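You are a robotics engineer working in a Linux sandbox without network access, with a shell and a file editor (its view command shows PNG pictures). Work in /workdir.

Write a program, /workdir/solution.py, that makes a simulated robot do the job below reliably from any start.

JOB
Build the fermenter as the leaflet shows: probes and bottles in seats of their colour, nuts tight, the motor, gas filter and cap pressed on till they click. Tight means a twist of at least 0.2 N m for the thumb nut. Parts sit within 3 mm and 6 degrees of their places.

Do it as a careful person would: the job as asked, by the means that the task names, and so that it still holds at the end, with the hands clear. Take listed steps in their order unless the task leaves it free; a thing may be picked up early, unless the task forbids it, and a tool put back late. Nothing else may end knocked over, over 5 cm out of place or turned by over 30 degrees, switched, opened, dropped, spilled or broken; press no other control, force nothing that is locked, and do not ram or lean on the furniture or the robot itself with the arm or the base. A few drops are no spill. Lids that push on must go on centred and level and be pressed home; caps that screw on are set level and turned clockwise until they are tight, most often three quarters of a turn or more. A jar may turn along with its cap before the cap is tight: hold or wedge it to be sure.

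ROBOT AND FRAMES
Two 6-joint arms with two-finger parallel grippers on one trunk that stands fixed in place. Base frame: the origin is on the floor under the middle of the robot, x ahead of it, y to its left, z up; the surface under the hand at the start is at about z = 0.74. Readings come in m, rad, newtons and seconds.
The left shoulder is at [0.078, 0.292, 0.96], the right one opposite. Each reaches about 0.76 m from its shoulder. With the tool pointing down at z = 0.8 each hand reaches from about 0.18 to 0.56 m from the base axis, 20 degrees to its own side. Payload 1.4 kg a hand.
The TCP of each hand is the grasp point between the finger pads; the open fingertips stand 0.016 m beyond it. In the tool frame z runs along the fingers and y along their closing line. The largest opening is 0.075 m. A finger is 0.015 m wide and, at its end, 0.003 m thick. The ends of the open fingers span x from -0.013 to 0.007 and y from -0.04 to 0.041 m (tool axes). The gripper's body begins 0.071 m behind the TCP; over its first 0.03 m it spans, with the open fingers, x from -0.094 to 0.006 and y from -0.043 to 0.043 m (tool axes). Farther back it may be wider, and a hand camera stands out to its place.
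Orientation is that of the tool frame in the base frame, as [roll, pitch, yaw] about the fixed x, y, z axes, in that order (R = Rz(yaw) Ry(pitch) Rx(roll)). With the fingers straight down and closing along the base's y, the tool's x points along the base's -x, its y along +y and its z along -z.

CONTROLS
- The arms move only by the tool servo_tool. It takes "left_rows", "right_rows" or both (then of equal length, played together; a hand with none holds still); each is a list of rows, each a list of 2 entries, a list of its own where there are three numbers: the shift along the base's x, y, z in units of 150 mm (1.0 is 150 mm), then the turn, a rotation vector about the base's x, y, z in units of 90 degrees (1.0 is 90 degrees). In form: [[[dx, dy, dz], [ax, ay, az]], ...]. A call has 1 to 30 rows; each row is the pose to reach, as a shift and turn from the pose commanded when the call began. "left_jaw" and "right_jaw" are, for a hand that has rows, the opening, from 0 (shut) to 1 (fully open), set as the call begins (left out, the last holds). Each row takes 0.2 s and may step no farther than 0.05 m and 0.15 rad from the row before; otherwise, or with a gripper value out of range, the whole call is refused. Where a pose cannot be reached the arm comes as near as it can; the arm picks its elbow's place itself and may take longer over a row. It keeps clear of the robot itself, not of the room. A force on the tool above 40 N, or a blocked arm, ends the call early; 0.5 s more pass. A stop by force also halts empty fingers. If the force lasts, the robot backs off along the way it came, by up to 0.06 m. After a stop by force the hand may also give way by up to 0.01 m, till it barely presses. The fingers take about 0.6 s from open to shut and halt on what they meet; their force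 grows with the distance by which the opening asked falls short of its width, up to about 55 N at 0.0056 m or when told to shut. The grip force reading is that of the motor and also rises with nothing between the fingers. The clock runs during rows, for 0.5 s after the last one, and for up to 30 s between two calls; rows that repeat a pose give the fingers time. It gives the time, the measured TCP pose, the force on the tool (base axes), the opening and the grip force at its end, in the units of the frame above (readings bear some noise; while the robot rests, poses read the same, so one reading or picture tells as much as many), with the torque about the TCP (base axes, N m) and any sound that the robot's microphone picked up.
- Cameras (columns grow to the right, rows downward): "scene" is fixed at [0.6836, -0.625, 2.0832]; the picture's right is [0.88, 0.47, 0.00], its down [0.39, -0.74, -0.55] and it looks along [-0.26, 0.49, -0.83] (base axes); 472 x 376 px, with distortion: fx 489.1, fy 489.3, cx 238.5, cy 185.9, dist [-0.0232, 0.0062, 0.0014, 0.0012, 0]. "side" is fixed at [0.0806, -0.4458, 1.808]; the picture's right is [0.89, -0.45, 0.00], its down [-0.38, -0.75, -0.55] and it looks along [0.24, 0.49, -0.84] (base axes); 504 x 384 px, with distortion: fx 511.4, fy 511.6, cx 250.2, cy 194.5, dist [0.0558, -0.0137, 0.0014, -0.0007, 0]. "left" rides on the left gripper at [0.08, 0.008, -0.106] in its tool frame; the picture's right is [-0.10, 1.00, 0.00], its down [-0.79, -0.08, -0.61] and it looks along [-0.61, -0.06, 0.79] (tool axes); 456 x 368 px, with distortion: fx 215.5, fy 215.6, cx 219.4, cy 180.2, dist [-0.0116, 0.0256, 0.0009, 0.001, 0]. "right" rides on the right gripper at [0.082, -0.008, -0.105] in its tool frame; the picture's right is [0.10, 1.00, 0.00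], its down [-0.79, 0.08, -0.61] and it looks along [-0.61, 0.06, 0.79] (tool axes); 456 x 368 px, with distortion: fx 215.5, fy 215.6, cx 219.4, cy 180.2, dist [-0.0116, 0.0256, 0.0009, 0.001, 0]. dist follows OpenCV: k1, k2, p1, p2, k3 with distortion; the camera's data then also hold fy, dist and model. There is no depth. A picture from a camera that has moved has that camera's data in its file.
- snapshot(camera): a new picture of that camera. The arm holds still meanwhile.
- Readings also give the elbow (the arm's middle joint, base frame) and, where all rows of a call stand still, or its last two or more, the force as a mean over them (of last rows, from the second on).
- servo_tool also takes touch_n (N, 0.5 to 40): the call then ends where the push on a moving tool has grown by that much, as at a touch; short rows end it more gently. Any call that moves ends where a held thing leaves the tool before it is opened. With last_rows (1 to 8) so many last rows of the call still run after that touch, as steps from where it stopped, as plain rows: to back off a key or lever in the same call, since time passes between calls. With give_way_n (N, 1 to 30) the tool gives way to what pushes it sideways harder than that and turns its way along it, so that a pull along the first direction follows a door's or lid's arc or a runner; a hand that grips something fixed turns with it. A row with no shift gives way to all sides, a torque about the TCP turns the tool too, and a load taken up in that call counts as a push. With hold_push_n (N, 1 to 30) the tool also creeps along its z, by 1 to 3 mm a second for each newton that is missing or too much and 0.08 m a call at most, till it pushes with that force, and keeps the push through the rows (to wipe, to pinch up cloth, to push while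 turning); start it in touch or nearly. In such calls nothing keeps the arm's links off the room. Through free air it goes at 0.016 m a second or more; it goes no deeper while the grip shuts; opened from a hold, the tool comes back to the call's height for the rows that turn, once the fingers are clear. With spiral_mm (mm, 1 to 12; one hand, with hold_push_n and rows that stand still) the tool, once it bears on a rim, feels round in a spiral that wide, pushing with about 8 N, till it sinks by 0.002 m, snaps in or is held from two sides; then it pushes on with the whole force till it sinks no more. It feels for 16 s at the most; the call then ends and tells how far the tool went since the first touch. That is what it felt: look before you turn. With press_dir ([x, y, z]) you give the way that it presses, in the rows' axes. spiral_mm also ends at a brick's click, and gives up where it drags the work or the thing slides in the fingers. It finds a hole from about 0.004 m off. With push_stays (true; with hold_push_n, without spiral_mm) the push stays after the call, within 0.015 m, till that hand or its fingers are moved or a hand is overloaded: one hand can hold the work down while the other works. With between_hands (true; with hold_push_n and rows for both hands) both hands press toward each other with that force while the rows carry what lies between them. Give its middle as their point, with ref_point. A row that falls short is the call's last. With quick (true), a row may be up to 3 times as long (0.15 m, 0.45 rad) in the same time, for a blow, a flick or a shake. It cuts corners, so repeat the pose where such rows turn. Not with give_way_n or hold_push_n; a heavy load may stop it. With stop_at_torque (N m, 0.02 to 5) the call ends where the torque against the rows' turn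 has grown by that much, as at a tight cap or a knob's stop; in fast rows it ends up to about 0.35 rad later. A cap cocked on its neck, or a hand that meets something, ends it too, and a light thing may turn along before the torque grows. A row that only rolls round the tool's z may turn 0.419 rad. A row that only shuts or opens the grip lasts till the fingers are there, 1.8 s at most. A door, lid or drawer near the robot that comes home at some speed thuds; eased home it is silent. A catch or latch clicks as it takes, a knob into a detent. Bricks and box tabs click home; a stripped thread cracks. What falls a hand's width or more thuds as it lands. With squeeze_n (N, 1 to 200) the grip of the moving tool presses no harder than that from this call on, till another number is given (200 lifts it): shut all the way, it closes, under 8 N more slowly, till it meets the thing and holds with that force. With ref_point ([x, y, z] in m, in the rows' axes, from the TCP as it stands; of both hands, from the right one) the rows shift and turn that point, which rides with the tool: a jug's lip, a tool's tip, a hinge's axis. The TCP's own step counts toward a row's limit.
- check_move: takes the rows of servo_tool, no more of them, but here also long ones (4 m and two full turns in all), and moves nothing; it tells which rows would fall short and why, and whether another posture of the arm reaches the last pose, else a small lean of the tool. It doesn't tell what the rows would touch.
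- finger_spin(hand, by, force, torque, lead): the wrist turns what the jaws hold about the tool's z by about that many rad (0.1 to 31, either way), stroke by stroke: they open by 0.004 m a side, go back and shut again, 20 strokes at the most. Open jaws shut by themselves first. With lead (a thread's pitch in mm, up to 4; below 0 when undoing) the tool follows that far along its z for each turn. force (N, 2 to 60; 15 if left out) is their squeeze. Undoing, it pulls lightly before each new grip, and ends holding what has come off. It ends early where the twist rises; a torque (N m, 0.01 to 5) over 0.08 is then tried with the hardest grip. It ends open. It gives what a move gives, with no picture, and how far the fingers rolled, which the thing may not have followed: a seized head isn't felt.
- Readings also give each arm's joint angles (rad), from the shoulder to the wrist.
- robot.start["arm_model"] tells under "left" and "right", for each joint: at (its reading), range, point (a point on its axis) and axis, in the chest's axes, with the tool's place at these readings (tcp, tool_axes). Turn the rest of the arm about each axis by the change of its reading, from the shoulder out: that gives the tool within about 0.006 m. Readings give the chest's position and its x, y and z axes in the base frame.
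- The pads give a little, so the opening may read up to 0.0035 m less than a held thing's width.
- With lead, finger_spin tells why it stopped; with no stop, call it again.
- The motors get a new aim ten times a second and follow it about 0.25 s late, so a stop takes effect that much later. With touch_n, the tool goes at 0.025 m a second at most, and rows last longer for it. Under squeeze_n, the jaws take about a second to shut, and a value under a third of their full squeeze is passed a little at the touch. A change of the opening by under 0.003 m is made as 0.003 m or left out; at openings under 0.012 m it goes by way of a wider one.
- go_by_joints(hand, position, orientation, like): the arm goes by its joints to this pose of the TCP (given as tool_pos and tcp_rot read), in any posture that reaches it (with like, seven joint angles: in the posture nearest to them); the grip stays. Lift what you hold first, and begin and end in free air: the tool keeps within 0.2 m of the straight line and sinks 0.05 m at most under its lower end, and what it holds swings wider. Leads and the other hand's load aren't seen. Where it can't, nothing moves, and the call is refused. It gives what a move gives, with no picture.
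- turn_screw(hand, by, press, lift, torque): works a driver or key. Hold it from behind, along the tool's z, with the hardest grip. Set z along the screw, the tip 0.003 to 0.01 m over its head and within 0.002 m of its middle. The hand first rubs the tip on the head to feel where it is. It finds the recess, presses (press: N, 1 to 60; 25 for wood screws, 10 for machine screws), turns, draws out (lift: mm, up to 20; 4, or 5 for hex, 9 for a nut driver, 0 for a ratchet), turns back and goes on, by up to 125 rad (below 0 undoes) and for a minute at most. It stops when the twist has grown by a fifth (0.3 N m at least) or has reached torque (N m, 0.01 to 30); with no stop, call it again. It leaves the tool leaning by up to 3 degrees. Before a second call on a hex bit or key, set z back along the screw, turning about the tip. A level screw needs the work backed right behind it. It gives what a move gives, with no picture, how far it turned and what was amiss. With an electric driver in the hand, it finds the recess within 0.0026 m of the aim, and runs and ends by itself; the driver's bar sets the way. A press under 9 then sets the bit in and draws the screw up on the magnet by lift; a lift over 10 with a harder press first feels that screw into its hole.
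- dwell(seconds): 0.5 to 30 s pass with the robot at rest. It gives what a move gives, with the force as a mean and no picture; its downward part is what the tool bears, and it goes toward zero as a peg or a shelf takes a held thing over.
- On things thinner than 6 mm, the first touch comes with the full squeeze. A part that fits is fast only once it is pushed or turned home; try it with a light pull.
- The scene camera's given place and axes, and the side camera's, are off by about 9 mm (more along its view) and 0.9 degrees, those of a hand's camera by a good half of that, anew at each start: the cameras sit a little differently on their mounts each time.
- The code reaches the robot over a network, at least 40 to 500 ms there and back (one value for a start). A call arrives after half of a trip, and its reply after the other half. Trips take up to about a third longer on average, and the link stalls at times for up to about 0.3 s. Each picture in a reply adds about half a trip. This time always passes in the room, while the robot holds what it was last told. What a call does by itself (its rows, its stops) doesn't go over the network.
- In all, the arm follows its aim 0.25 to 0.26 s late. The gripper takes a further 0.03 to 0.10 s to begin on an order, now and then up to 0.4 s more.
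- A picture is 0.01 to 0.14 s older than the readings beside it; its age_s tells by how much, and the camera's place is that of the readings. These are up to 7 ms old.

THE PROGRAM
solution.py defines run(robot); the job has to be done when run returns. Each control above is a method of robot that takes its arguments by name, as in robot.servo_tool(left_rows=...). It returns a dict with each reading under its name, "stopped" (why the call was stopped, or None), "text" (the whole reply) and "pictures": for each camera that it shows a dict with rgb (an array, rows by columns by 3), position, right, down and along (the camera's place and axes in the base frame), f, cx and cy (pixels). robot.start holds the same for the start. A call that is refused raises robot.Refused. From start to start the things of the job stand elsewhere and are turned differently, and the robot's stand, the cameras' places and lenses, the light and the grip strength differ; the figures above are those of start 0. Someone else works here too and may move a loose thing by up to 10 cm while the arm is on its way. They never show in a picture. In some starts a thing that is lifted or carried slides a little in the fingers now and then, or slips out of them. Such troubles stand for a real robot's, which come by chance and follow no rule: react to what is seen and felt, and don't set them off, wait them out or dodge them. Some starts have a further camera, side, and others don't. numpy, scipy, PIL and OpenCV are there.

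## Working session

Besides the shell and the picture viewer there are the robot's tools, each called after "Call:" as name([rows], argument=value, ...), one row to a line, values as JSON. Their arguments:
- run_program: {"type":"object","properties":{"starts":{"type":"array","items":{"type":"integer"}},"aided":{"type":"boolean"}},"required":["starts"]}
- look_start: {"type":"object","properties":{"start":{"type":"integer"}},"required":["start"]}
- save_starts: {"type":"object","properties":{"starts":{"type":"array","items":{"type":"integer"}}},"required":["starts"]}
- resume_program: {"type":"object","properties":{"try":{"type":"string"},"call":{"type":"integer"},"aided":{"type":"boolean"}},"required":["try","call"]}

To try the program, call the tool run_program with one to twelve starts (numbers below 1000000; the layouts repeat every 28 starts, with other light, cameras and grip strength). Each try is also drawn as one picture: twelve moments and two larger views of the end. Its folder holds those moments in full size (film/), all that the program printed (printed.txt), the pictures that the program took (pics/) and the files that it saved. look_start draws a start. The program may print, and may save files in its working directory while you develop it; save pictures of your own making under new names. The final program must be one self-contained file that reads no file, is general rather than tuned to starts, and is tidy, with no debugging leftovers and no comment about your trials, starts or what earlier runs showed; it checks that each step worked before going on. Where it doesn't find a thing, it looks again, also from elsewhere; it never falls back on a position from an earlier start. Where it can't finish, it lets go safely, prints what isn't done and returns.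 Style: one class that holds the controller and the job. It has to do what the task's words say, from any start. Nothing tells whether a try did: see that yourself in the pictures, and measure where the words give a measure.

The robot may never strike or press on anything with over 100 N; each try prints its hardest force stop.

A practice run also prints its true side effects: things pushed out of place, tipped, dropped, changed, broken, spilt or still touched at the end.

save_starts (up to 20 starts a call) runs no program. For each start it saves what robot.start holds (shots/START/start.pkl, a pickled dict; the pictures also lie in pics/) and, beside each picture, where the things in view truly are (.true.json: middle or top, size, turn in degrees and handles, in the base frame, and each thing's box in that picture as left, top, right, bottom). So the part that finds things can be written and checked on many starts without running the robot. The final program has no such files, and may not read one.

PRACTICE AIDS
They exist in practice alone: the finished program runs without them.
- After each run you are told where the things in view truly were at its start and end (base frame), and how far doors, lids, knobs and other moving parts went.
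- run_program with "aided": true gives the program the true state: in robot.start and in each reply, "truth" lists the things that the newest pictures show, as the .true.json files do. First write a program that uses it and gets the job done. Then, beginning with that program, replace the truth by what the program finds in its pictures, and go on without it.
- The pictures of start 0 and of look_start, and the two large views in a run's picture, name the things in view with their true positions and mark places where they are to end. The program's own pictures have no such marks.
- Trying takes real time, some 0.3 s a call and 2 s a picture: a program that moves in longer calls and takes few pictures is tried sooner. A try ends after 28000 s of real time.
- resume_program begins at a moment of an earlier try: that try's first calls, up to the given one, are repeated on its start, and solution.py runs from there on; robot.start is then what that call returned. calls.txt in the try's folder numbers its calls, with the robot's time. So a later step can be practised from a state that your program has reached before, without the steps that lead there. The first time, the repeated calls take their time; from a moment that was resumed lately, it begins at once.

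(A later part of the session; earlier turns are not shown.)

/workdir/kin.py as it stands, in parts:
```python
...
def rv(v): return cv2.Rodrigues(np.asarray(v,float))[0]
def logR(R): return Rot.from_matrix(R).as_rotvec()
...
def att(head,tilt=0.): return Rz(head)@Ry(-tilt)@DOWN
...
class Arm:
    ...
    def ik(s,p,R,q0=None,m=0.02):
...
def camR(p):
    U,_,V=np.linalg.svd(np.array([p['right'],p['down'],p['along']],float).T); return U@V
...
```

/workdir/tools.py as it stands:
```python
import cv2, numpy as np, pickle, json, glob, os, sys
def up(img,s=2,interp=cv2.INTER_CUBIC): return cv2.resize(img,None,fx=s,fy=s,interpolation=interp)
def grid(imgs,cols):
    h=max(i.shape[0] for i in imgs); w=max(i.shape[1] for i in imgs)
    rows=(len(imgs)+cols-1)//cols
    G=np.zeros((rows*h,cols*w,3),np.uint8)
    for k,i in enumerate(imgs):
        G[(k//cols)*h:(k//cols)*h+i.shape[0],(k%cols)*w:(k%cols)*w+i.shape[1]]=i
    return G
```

```bash
cd /workdir && cat > ex_base.py <<'E'
class Ex:
    def __init__(s,robot):
        s.r=robot; s.last=robot.start; s.log=[]
        s.cmd={h:s.pose(h) for h in('left','right')}
    def pose(s,h): return np.array(s.last[h+'_tool_pos']),Rot.from_euler('xyz',s.last[h+'_tcp_rot']).as_matrix()
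    def rec(s,tag,o):
        s.log.append((tag,o,{h:(c[0].copy(),c[1].copy()) for h,c in s.cmd.items()}))
    def move(s,h,p,R=None,jaw=None,v=0.04,hold=0,**kw):
        p=np.array(p,float)
        while True:
            p0,R0=s.cmd[h]; R=R0 if R is None else R
            d=p-p0; w=logR(R@R0.T); n=max(1,int(np.ceil(max(np.linalg.norm(d)/v,np.linalg.norm(w)/0.13))))
            m=min(n,30-hold)
            rows=[[list(d*k/n/0.15),list(w*k/n/(np.pi/2))] for k in range(1,m+1)]
            rows+=[rows[-1]]*hold
            a={h+'_rows':rows}
            if jaw is not None: a[h+'_jaw']=jaw
            o=s.r.servo_tool(**a,**kw); s.last=o
            s.cmd[h]=(p0+d*m/n,rv(w*m/n)@R0); s.rec('move',o)
            if o['stopped']: print('STOP',o['text']); s.cmd[h]=s.pose(h); return o
            if m==n: break
        pp,RR=s.pose(h); print(h,'t',o['time_s'],np.round(p,3),'err',np.round((pp-p)*1000,1),np.round(np.degrees(logR(RR@R.T)),1),'F',o[h+'_ft_force'],o[h+'_opening'])
        return o
    def snap(s,c,tag='snap'):
        o=s.r.snapshot(camera=c); s.rec(tag,o); return o
    def save(s): pickle.dump((s.r.start,s.log),open('log.pkl','wb'))
E
cat > ex1.py <<'E'
def run(robot):
    import os,sys
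    print(os.getcwd(),[a for a in dir(robot) if a[0]!='_'])
    e=Ex(robot)
    first=True
    for (x,z,t) in ((0.71,0.955,50),(0.655,0.87,42),(0.615,0.815,25)):
        for y in (0.09,0.17,0.255,0.34,0.42)[::(1 if t!=42 else -1)]:
            o=e.move('left',[x,y,z+0.02],att(0,np.radians(t)))
            if first: print(o['text'],list(o),list(o['pictures']))
            o=e.snap('left')
            if first: print(o['text'],list(o),list(o['pictures']))
            first=False
    e.save()
E
cat kin.py ex_base.py ex1.py > solution.py
```

```text
(no output)
```

Call:
run_program(starts=[0], aided=true)

```text
start 0: the program ran to its end; ended at 29 s after 30 calls; force stops 0; side effects: none; picture: runs/003_start0/film.png
truly, at the start (base frame, m): culture vessel middle [0.447, 0.425, 0.792], turned -85.0 degrees; baffle cage middle [0.528, 0.635, 0.784], turned 178.0 degrees; sealing ring middle [0.282, 0.447, 0.748], turned -102.0 degrees; fermenter head middle [0.351, 0.723, 0.755], turned 177.0 degrees; stirrer middle [0.256, -0.122, 0.812], turned 76.0 degrees; blue acidity probe middle [0.481, -0.138, 0.83], turned -90.0 degrees; yellow temperature probe middle [0.481, -0.048, 0.83], turned -90.0 degrees; black sampling tube middle [0.481, -0.228, 0.823], turned -90.0 degrees; green gas tube middle [0.481, -0.093, 0.827], turned -90.0 degrees; red condenser middle [0.481, -0.183, 0.886], turned -90.0 degrees; acid bottle middle [0.394, -0.255, 0.778], turned -55.0 degrees; alkali bottle middle [0.347, -0.189, 0.778], turned -173.0 degrees; inoculum vial middle [0.3, -0.053, 0.772], turned -94.0 degrees; thumb nut middle [0.389, -0.009, 0.749], turned -164.0 degrees; thumb nut middle [0.273, -0.011, 0.749], turned 180.0 degrees; thumb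 nut middle [0.219, -0.237, 0.749], turned -95.0 degrees
truly, at the end (base frame, m): culture vessel middle [0.447, 0.425, 0.792], turned -85.0 degrees; baffle cage middle [0.528, 0.635, 0.784], turned 178.0 degrees; sealing ring middle [0.282, 0.447, 0.748], turned -102.0 degrees; fermenter head middle [0.351, 0.723, 0.755], turned 177.0 degrees; stirrer middle [0.256, -0.122, 0.812], turned 76.0 degrees; blue acidity probe middle [0.481, -0.138, 0.83], turned -90.0 degrees; yellow temperature probe middle [0.481, -0.048, 0.83], turned -90.0 degrees; black sampling tube middle [0.481, -0.228, 0.823], turned -90.0 degrees; green gas tube middle [0.481, -0.093, 0.827], turned -90.0 degrees; red condenser middle [0.481, -0.183, 0.886], turned -90.0 degrees; acid bottle middle [0.394, -0.255, 0.778], turned -55.0 degrees; alkali bottle middle [0.347, -0.189, 0.778], turned -173.0 degrees; inoculum vial middle [0.3, -0.053, 0.772], turned -94.0 degrees; thumb nut middle [0.389, -0.009, 0.749], turned -164.0 degrees; thumb nut middle [0.273, -0.011, 0.749], turned 180.0 degrees; thumb nut middle [0.219, -0.237, 0.749], turned -95.0 degrees
row 10 (row 10: the arm can't take that pose from this posture; short by 0.024 m and 0.052 rad)
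right_tool_pos: [0.2828, -0.4327, 1.0142]
right_tcp_rot: [-3.136, -0.011, 3.129]
right_ft_force: [-0.8, 0.4, -0.6]
right_moment: [-0.01, 0.02, -0.03]
right_opening: 0.0749
right_finger_force: 0.0
right_joint angles: [-0.457, 0.113, 0.0, 1.573, 1.464, 1.58, -0.447]
right_elbow: [0.1051, -0.3219, 1.222]
left joints allow a turn about the tool's z of: [0.175, -1.745]
chest position: [-0.0001, -0.0001, 0.9599]
chest axes: [[1.0, 0.0, 0.0], [0.0, 1.0, 0.0], [0.0, 0.0, 1.0]] ['stopped', 'text', 'time_s', 'left_tool_pos', 'left_tcp_rot', 'left_ft_force', 'left_moment', 'left_opening', 'left_finger_force', 'left_joint angles', 'left_elbow', 'left hand out of reach, approached as far as the arm can', 'right_tool_pos', 'right_tcp_rot', 'right_ft_force', 'right_moment', 'right_opening', 'right_finger_force', 'right_joint angles', 'right_elbow', "left joints allow a turn about the tool's z of", 'chest position', 'chest axes', 'truth', 'pictures'] []
taken ['stopped', 'text', 'taken', 'truth', 'pictures'] ['left']
left t 4.6 [0.71  0.17  0.975] err [-98.2  26.1   2.1] [ 0.3 12.3  1.2] F [3.4, -0.8, 0.7] 0.0749
left t 6.5 [0.71  0.255 0.975] err [-98.   28.   -5.8] [ 0.1 12.9  1.6] F [6.0, 1.8, 0.9] 0.0749
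left t 8.3 [0.71  0.34  0.975] err [-98.   26.6  -1.2] [-0.1 12.1  1.5] F [-1.9, -0.3, -1.8] 0.0749
left t 10.0 [0.71  0.42  0.975] err [-99.1  30.6  19.8] [0.7 9.3 2.2] F [-5.7, -0.6, -1.8] 0.0749
left t 11.9 [0.655 0.42  0.89 ] err [-104.7   13.5   -6. ] [-1.8 14.  -0. ] F [4.9, 1.4, 0.2] 0.0749
left t 13.6 [0.655 0.34  0.89 ] err [-98.1  13.5  -1.2] [-0.4 12.8 -2.7] F [4.0, -0.4, 0.7] 0.0749
left t 15.5 [0.655 0.255 0.89 ] err [-98.4  20.   -1.9] [-0.1 12.9 -2. ] F [3.3, -0.4, 0.7] 0.0749
left t 17.4 [0.655 0.17  0.89 ] err [-94.7  18.6  16.5] [-0.4  9.6 -2. ] F [-3.6, -0.1, 0.5] 0.0749
left t 19.1 [0.655 0.09  0.89 ] err [-95.3  15.9  14.7] [-0.8  9.8 -2.6] F [-5.0, 1.3, -0.5] 0.0749
left t 21.0 [0.615 0.09  0.835] err [-92.5  22.8  11.7] [ 0.5  9.4 -0.7] F [-5.2, 1.9, -0.8] 0.0749
left t 22.9 [0.615 0.17  0.835] err [-94.4  21.9  -0.2] [ 0.7 12.4  1.3] F [4.6, 0.8, 0.2] 0.0749
left t 24.8 [0.615 0.255 0.835] err [-97.5  21.2  -2.7] [ 0.6 12.9  1.4] F [4.2, 0.6, 0.0] 0.0749
left t 26.6 [0.615 0.34  0.835] err [-101.4   21.8   -3.4] [ 0.2 12.7  1.5] F [0.6, 0.2, -1.2] 0.0749
left t 28.3 [0.615 0.42  0.835] err [-93.   27.5  17.9] [1.1 9.  2.1] F [-4.6, -0.6, 0.0] 0.0749
```

```bash
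cd /workdir; ls runs/ runs/003_start0 runs/003_start0/*/ | head -70; head -20 runs/003_start0/printed.txt; head -5 runs/003_start0/calls.txt | cut -c1-300; python3 -c "
from tools import *
f=sorted(glob.glob('runs/003_start0/pics/*left.png'))
cv2.imwrite('v/a.png',grid([cv2.imread(x)[::-1,::-1] for x in f[:12]],4))"
```

```text
runs/:
003_start0

runs/003_start0:
calls.txt
film
film.png
log.pkl
pics
printed.txt
solution.py

runs/003_start0/film/:
00_0s.png
01_6s.png
02_6s.png
03_12s.png
04_12s.png
05_17s.png
06_17s.png
07_23s.png
08_23s.png
09_28s.png
10_28s.png
11_29s.png

runs/003_start0/pics/:
000_left.json
000_left.png
000_right.json
000_right.png
000_scene.json
000_scene.png
000_side.json
000_side.png
002_left.json
002_left.png
004_left.json
004_left.png
007_left.json
007_left.png
009_left.json
009_left.png
011_left.json
011_left.png
014_left.json
014_left.png
016_left.json
016_left.png
018_left.json
018_left.png
021_left.json
021_left.png
023_left.json
023_left.png
025_left.json
025_left.png
028_left.json
028_left.png
030_left.json
030_left.png
032_left.json
032_left.png
035_left.json
035_left.png
/workdir/runs/003_start0 ['Refused', 'start']
left t 2.7 [0.71  0.09  0.975] err [-102.5   17.9   10.6] [-0.5 12.4 -0.4] F [-0.9, 0.8, 0.3] 0.0749
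time_s: 2.7
left_tool_pos: [0.6075, 0.1079, 0.9856]
left_tcp_rot: [-3.13, 0.656, -3.141]
left_ft_force: [-0.9, 0.8, 0.3]
left_moment: [-0.04, 0.05, -0.02]
left_opening: 0.0749
left_finger_force: 0.0
left_joint angles: [0.377, 1.016, 0.0, 0.367, 1.134, 1.785, 0.302]
left_elbow: [0.2872, 0.2101, 1.099]
left hand out of reach, approached as far as the arm can: row 10 (row 10: the arm can't take that pose from this posture; short by 0.024 m and 0.052 rad)
right_tool_pos: [0.2828, -0.4327, 1.0142]
right_tcp_rot: [-3.136, -0.011, 3.129]
right_ft_force: [-0.8, 0.4, -0.6]
right_moment: [-0.01, 0.02, -0.03]
right_opening: 0.0749
right_finger_force: 0.0
right_joint angles: [-0.457, 0.113, 0.0, 1.573, 1.464, 1.58, -0.447]
right_elbow: [0.1051, -0.3219, 1.222]
1 2.7 s servo_tool
2 3.0 s snapshot
3 4.6 s servo_tool
4 4.9 s snapshot
5 6.5 s servo_tool
```

View /workdir/v/a.png

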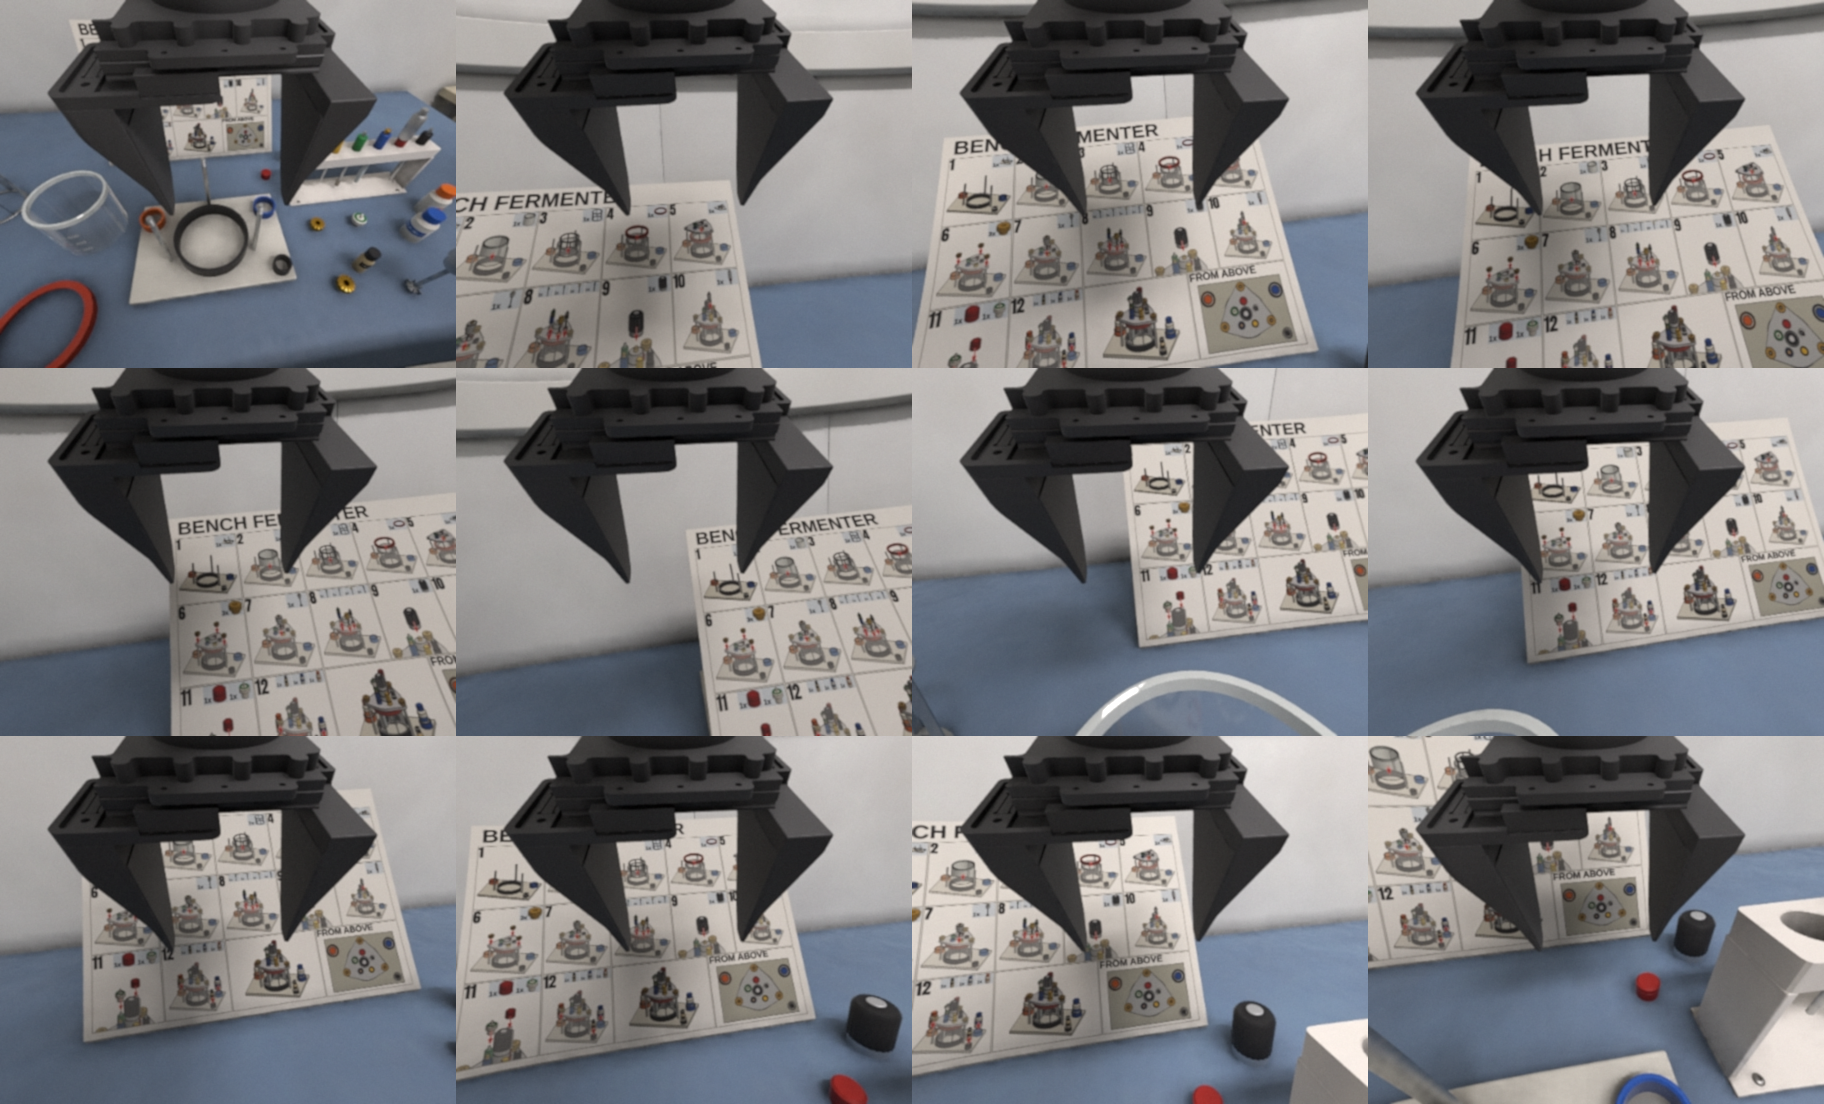

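```bash
cd /workdir && cat > ex1.py <<'E'
def run(robot):
    e=Ex(robot)
    A=Arm(robot.start['arm_model']['left'])
    e.move('left',[0.45,0.2,1.03],att(0,np.radians(45)))
    for (x,z,t) in ((0.685,0.975,58),(0.645,0.90,42),(0.61,0.835,30)):
        for y in (0.04,0.12,0.205,0.29,0.37)[::(1 if t!=42 else -1)]:
            p=np.array([x,y,z]);R=att(-0.1,np.radians(t))
            while A.ik(p,R,m=0.1)[1]>1e-3: p[0]-=0.005
            o=e.move('left',p,R)
            o=e.snap('left')
    e.move('left',[0.5,0.3,1.0],att(0,np.radians(30)))
    o=robot.go_by_joints(hand='left',position=[0.3,0.4,0.95],orientation=[3.1416,0,3.1416]); print(o['text'])
    o=robot.dwell(seconds=1); print(o['text'])
    o=robot.check_move(left_rows=[[[3,0,0],[0,0,0]]]); print(o)
    e.save()
E
cat kin.py ex_base.py ex1.py > solution.py
```

```text
(no output)
```

Call:
run_program(starts=[27], aided=true)

```text
start 27: the program ran to its end; ended at 33 s after 35 calls; force stops 0; side effects: none; picture: runs/004_start27/film.png
truly, at the start (base frame, m): culture vessel middle [0.474, 0.375, 0.792], turned 167.0 degrees; baffle cage middle [0.458, 0.646, 0.784], turned 73.0 degrees; sealing ring middle [0.285, 0.407, 0.748], turned -105.0 degrees; fermenter head middle [0.244, 0.606, 0.755], turned 104.0 degrees; stirrer middle [0.499, -0.052, 0.812], turned -142.0 degrees; blue acidity probe middle [0.431, -0.188, 0.83], turned -90.0 degrees; yellow temperature probe middle [0.431, -0.098, 0.83], turned -90.0 degrees; black sampling tube middle [0.431, -0.278, 0.823], turned -90.0 degrees; green gas tube middle [0.431, -0.143, 0.827], turned -90.0 degrees; red condenser middle [0.431, -0.233, 0.886], turned -90.0 degrees; acid bottle middle [0.3, -0.106, 0.778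], turned -97.0 degrees; alkali bottle middle [0.226, -0.327, 0.778], turned 76.0 degrees; inoculum vial middle [0.323, -0.277, 0.772], turned -83.0 degrees; thumb nut middle [0.334, -0.048, 0.749], turned 143.0 degrees; thumb nut middle [0.176, 0.092, 0.749], turned -102.0 degrees; thumb nut middle [0.235, -0.091, 0.749], turned 170.0 degrees
truly, at the end (base frame, m): culture vessel middle [0.474, 0.375, 0.792], turned 167.0 degrees; baffle cage middle [0.458, 0.646, 0.784], turned 73.0 degrees; sealing ring middle [0.285, 0.407, 0.748], turned -105.0 degrees; fermenter head middle [0.244, 0.606, 0.755], turned 104.0 degrees; stirrer middle [0.499, -0.052, 0.812], turned -142.0 degrees; blue acidity probe middle [0.431, -0.188, 0.83], turned -90.0 degrees; yellow temperature probe middle [0.431, -0.098, 0.83], turned -90.0 degrees; black sampling tube middle [0.431, -0.278, 0.823], turned -90.0 degrees; green gas tube middle [0.431, -0.143, 0.827], turned -90.0 degrees; red condenser middle [0.431, -0.233, 0.886], turned -90.0 degrees; acid bottle middle [0.3, -0.106, 0.778], turned -97.0 degrees; alkali bottle middle [0.226, -0.327, 0.778], turned 76.0 degrees; inoculum vial middle [0.323, -0.277, 0.772], turned -83.0 degrees; thumb nut middle [0.334, -0.048, 0.749], turned 143.0 degrees; thumb nut middle [0.176, 0.092, 0.749], turned -102.0 degrees; thumb nut middle [0.235, -0.091, 0.749], turned 170.0 degrees
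 its end (1 is at the shoulder); short by 0.282 m and 0.0 rad; no clear posture reaches the last pose from here)', 'truth': [{'name': 'culture vessel', 'centre': [0.474, 0.375, 0.792], 'size': [0.116, 0.116, 0.105], 'yaw': 167.0, 'tilt': 0, 'foot_top_z': [0.74, 0.845]}, {'name': 'baffle cage', 'centre': [0.458, 0.646, 0.784], 'size': [0.102, 0.102, 0.088], 'yaw': 73.0, 'tilt': 0, 'foot_top_z': [0.74, 0.828]}, {'name': 'sealing ring', 'centre': [0.285, 0.407, 0.748], 'size': [0.126, 0.126, 0.016], 'yaw': -105.0, 'tilt': 0, 'foot_top_z': [0.74, 0.756]}, {'name': 'fermenter head', 'centre': [0.244, 0.606, 0.755], 'size': [0.173, 0.155, 0.03], 'yaw': 104.0, 'tilt': 0, 'foot_top_z': [0.74, 0.77], 'handles': [[0.257, 0.609, 0.764]]}, {'name': 'stirrer', 'centre': [0.499, -0.052, 0.812], 'size': [0.036, 0.036, 0.144], 'yaw': -142.0, 'tilt': 0, 'foot_top_z': [0.74, 0.884]}, {'name': 'blue acidity probe', 'centre': [0.431, -0.188, 0.83], 'size': [0.018, 0.018, 0.14], 'yaw': -90.0, 'tilt': 0, 'foot_top_z': [0.76, 0.9]}, {'name': 'yellow temperature probe', 'centre': [0.431, -0.098, 0.83], 'size': [0.018, 0.018, 0.12], 'yaw': -90.0, 'tilt': 0, 'foot_top_z': [0.77, 0.89]}, {'name': 'black sampling tube', 'centre': [0.431, -0.278, 0.823], 'size': [0.018, 0.018, 0.142], 'yaw': -90.0, 'tilt': 0, 'foot_top_z': [0.752, 0.894]}, {'name': 'green gas tube', 'centre': [0.431, -0.143, 0.827], 'size': [0.018, 0.018, 0.146], 'yaw': -90.0, 'tilt': 0, 'foot_top_z': [0.754, 0.9]}, {'name': 'red condenser', 'centre': [0.431, -0.233, 0.886], 'size': [0.022, 0.022, 0.1], 'yaw': -90.0, 'tilt': 0, 'foot_top_z': [0.836, 0.936]}, {'name': 'acid bottle', 'centre': [0.3, -0.106, 0.778], 'size': [0.036, 0.036, 0.076], 'yaw': -97.0, 'tilt': 0, 'foot_top_z': [0.74, 0.816]}, {'name': 'alkali bottle', 'centre':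 [0.226, -0.327, 0.778], 'size': [0.036, 0.036, 0.076], 'yaw': 76.0, 'tilt': 0, 'foot_top_z': [0.74, 0.816]}, {'name': 'inoculum vial', 'centre': [0.323, -0.277, 0.772], 'size': [0.022, 0.022, 0.064], 'yaw': -83.0, 'tilt': 0, 'foot_top_z': [0.74, 0.804]}, {'name': 'thumb nut', 'centre': [0.334, -0.048, 0.749], 'size': [0.028, 0.028, 0.019], 'yaw': 143.0, 'tilt': 0, 'foot_top_z': [0.74, 0.759]}, {'name': 'thumb nut', 'centre': [0.176, 0.092, 0.749], 'size': [0.028, 0.028, 0.019], 'yaw': -102.0, 'tilt': 0, 'foot_top_z': [0.74, 0.759]}, {'name': 'thumb nut', 'centre': [0.235, -0.091, 0.749], 'size': [0.028, 0.028, 0.019], 'yaw': 170.0, 'tilt': 0, 'foot_top_z': [0.74, 0.759]}], 'pictures': {}}
```

```bash
cd /workdir; cut -c1-330 runs/004_start27/printed.txt | grep -v "^right\|^chest"; cat > leaf.py <<'E'
from tools import *
from kin import *
st,log=pickle.load(open('runs/004_start27/log.pkl','rb'))
pics=[o['pictures']['left'] for t,o,c in log if t=='snap']
O=np.array([0.745,0.415,0.99]);ex=np.array([0,-1,0.]);ey=np.array([-0.16,0,-0.25]);ey/=np.linalg.norm(ey)
S=4500
def rect(p):
    u,v=np.meshgrid(np.arange(-0.03,0.46,1/S),np.arange(-0.03,0.34,1/S))
    X=O+u[...,None]*ex+v[...,None]*ey
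    Y=(X-p['position'])@camR(p); n=Y[...,:2]/Y[...,2:]; r2=(n**2).sum(-1,keepdims=True); D=p['dist']
    n=n*(1+D[0]*r2+D[1]*r2*r2); uv=(n*p['f']+[p['cx'],p['cy']]).astype(np.float32)
    m=np.zeros(p['rgb'].shape[:2],np.float32); m[3:140,3:-3]=1; m=cv2.GaussianBlur(cv2.erode(m,np.ones((7,7))),(0,0),2)
    return cv2.remap(p['rgb'][...,::-1],uv,None,cv2.INTER_LANCZOS4), cv2.remap(m,uv,None,cv2.INTER_LINEAR)*(0.1/Y[...,2])**8
R=[rect(p) for p in pics]
sift=cv2.SIFT_create(contrastThreshold=0.01)
order=[7,6,8,5,9,2,1,3,0,4,12,11,13,10,14]
acc=R[7][0]*R[7][1][...,None];W=R[7][1].copy()
for i in order[1:]:
    cur=(acc/np.maximum(W,1e-9)[...,None]).astype(np.uint8)
    cur[W<1e-7]=R[7][0][W<1e-7]
    a=sift.detectAndCompute(cv2.resize(cur,None,fx=.5,fy=.5),None);b=sift.detectAndCompute(cv2.resize(R[i][0],None,fx=.5,fy=.5),(cv2.resize(R[i][1],None,fx=.5,fy=.5)>1e-6).astype(np.uint8))
    M=[m for m,n in cv2.BFMatcher().knnMatch(b[1],a[1],2) if m.distance<.8*n.distance and np.hypot(*np.subtract(b[0][m.queryIdx].pt,a[0][m.trainIdx].pt))<60]
    if len(M)<10: print(i,'few');continue
    H,inl=cv2.findHomography(np.array([b[0][m.queryIdx].pt for m in M])*2,np.array([a[0][m.trainIdx].pt for m in M])*2,cv2.RANSAC,3)
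    print(i,inl.sum())
    sz=W.shape[::-1]; w=cv2.warpPerspective(R[i][1],H,sz); acc+=cv2.warpPerspective(R[i][0],H,sz)*w[...,None];W+=w
cur=(acc/np.maximum(W,1e-9)[...,None])
cur=cur+1.2*(cur-cv2.GaussianBlur(cur,(0,0),3))
cv2.imwrite('v/leaf.png',np.clip(cur*1.3,0,255)[150:-100,100:-100])
E
python3 leaf.py
```

```text
left t 2.1 [0.45 0.2  1.03] err [-8.1 -2.4 -9.1] [-0.2  3.3  0.4] F [2.4, -1.1, 2.1] 0.075
left t 4.5 [0.685 0.04  0.975] err [ 5.5 -3.  12.1] [-2.3 -2.2 -0.1] F [-0.7, 0.6, 0.5] 0.075
left t 6.0 [0.685 0.12  0.975] err [ 0.1  2.8 -7. ] [-0.1  1.1  1.5] F [5.4, -1.1, 1.5] 0.075
left t 7.7 [0.685 0.205 0.975] err [ 2.6 -1.9 -9.1] [-0.4  0.9  0.9] F [5.4, -0.7, 1.4] 0.0748
left t 9.3 [0.685 0.29  0.975] err [ 3.9  2.1 -6.3] [-0.3  0.4  1.5] F [3.0, 0.2, 1.2] 0.075
left t 11.0 [0.685 0.37  0.975] err [-0.5  5.2 -2. ] [-0.  -0.2  1.9] F [-3.3, -0.3, -0.9] 0.075
left t 12.8 [0.645 0.37  0.9  ] err [0.4 0.2 4.2] [-0.8 -0.9  0.3] F [-4.1, -1.3, -1.6] 0.075
left t 14.4 [0.645 0.29  0.9  ] err [-1.4 -4.1 -5.3] [-0.3  1.  -1.8] F [4.0, 0.5, 1.2] 0.075
left t 16.1 [0.645 0.205 0.9  ] err [-3.1 -4.2  3.9] [-0.3 -0.4 -1.8] F [-4.6, -0.8, 0.1] 0.075
left t 17.7 [0.645 0.12  0.9  ] err [ 0.3 -5.3  8.9] [-1.  -1.4 -1.9] F [-5.7, 1.3, -0.8] 0.075
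left t 19.5 [0.64 0.04 0.9 ] err [ 1.1 -5.5  8.6] [-1.  -1.1 -1.6] F [-3.0, 1.3, 0.4] 0.075
left t 21.0 [0.605 0.04  0.835] err [ 5.4  1.8 11.8] [ 0.4 -2.4 -0.2] F [0.3, 1.0, 0.5] 0.075
left t 22.7 [0.61  0.12  0.835] err [ -2.2   5.4 -10.4] [1.1 1.3 1.4] F [4.8, -0.3, -0.2] 0.075
left t 24.3 [0.61  0.205 0.835] err [-0.1 -2.1 -6.2] [0.2 0.8 0.9] F [5.3, -1.4, 0.3] 0.075
left t 26.0 [0.61  0.29  0.835] err [ -2.3   4.6 -11. ] [0.7 1.5 1.7] F [4.8, 0.1, 0.0] 0.075
left t 27.6 [0.61  0.37  0.835] err [-3.5  3.5 -7.4] [0.7 0.7 1.6] F [-1.6, -0.2, -0.2] 0.075
left t 29.9 [0.5 0.3 1. ] err [ 8.7 -0.7 -1.1] [-0.3 -1.4 -1.2] F [1.0, 0.4, 0.0] 0.075
time_s: 31.1
left_tool_pos: [0.3067, 0.4017, 0.9478]
left_tcp_rot: [3.133, 0.013, -3.103]
left_ft_force: [2.0, 0.2, 1.7]
left_moment: [-0.01, -0.05, 0.01]
left_opening: 0.075
left_finger_force: 0.1
left_joint angles: [-0.339, 0.134, 0.0, 1.81, 1.185, 1.576, -0.3]
left_elbow: [0.112, 0.3179, 1.222]
time_s: 33.0
left_tool_pos: [0.3044, 0.402, 0.9482]
left_tcp_rot: [3.136, 0.003, -3.128]
left_ft_force: [2.5, 1.5, 0.4]
left_mean force: [1.84, 0.64, 0.68]
left_moment: [0.03, 0.0, 0.05]
left_opening: 0.075
left_finger_force: 0.1
left_joint angles: [-0.34, 0.133, 0.0, 1.81, 1.194, 1.576, -0.325]
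left_elbow: [0.112, 0.3179, 1.222]
{'stopped': None, 'text': 'left hand would fall short: row 1 (row 1: joint 4 at its end (1 is at the shoulder); short by 0.282 m and 0.0 rad; no clear posture reaches the last pose from here)', 'left hand would fall short': 'row 1 (row 1: joint 4 at its end (1 is at the shoulder); short by 0.282 m and 0.0 rad; no clear posture r
6 few
8 232
5 few
9 few
2 25
1 130
3 few
0 25
4 17
12 few
11 few
13 few
10 74
14 few[ WARN:0@29.643] global loadsave.cpp:1063 imwrite_ Unsupported depth image for selected encoder is fallbacked to CV_8U.
```

View /workdir/v/leaf.png

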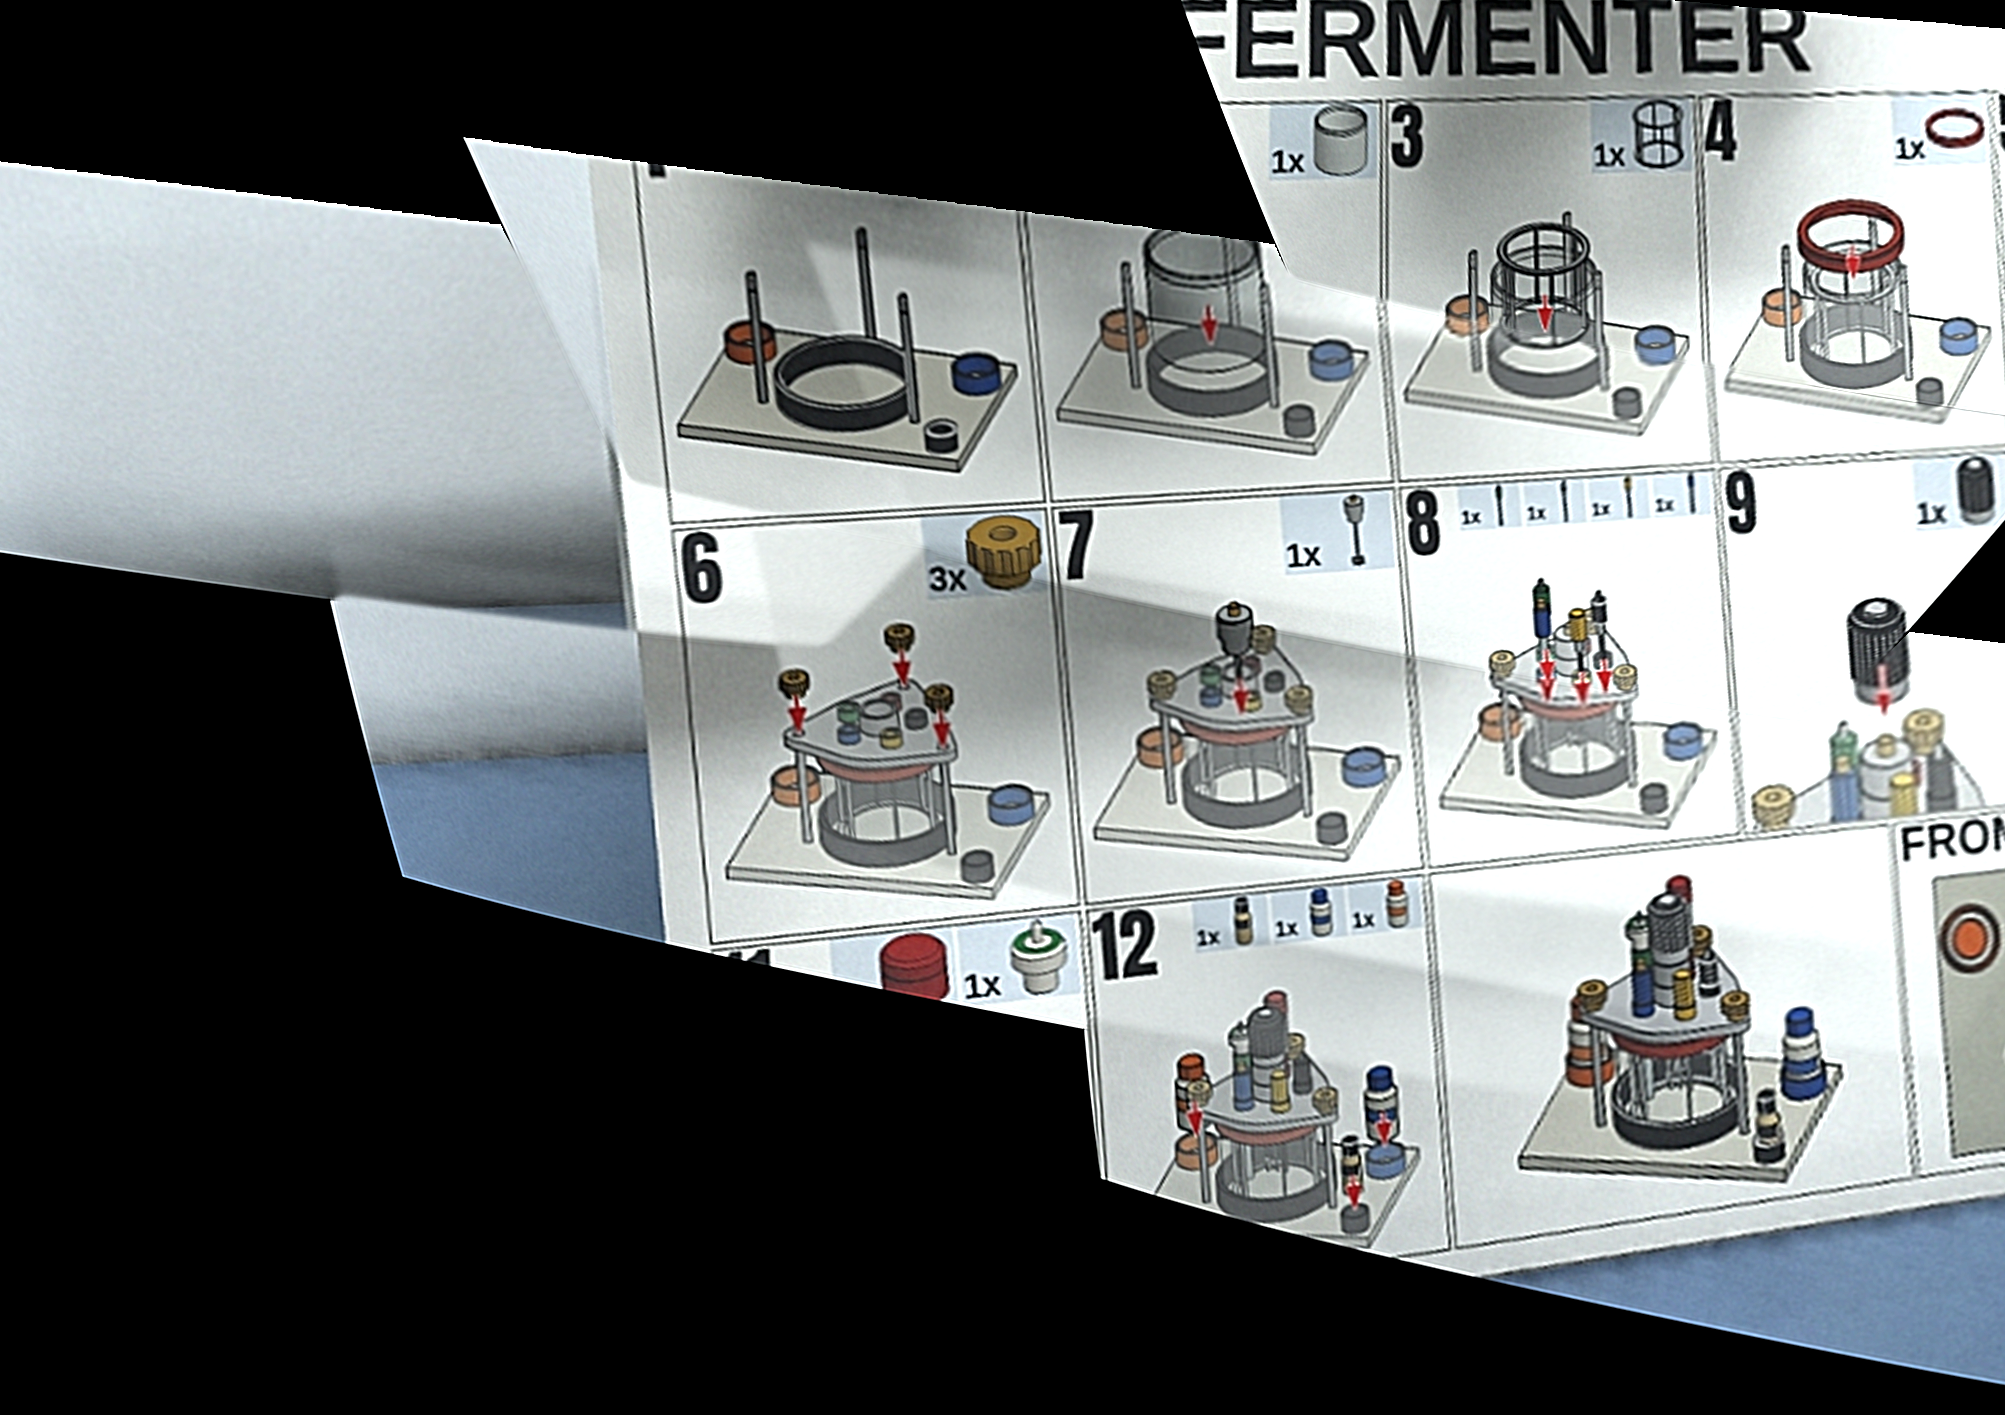

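```bash
cd /workdir && python3 -c "
from tools import *
st,log=pickle.load(open('runs/004_start27/log.pkl','rb'))
pics=[o['pictures']['left']['rgb'][::-1,::-1,::-1] for t,o,c in log if t=='snap']
cv2.imwrite('v/a.png',grid([up(cv2.convertScaleAbs(pics[i][110:],alpha=1.3),2.2,cv2.INTER_LANCZOS4) for i in (0,9,10,13)],2))"
```

```text
(no output)
```

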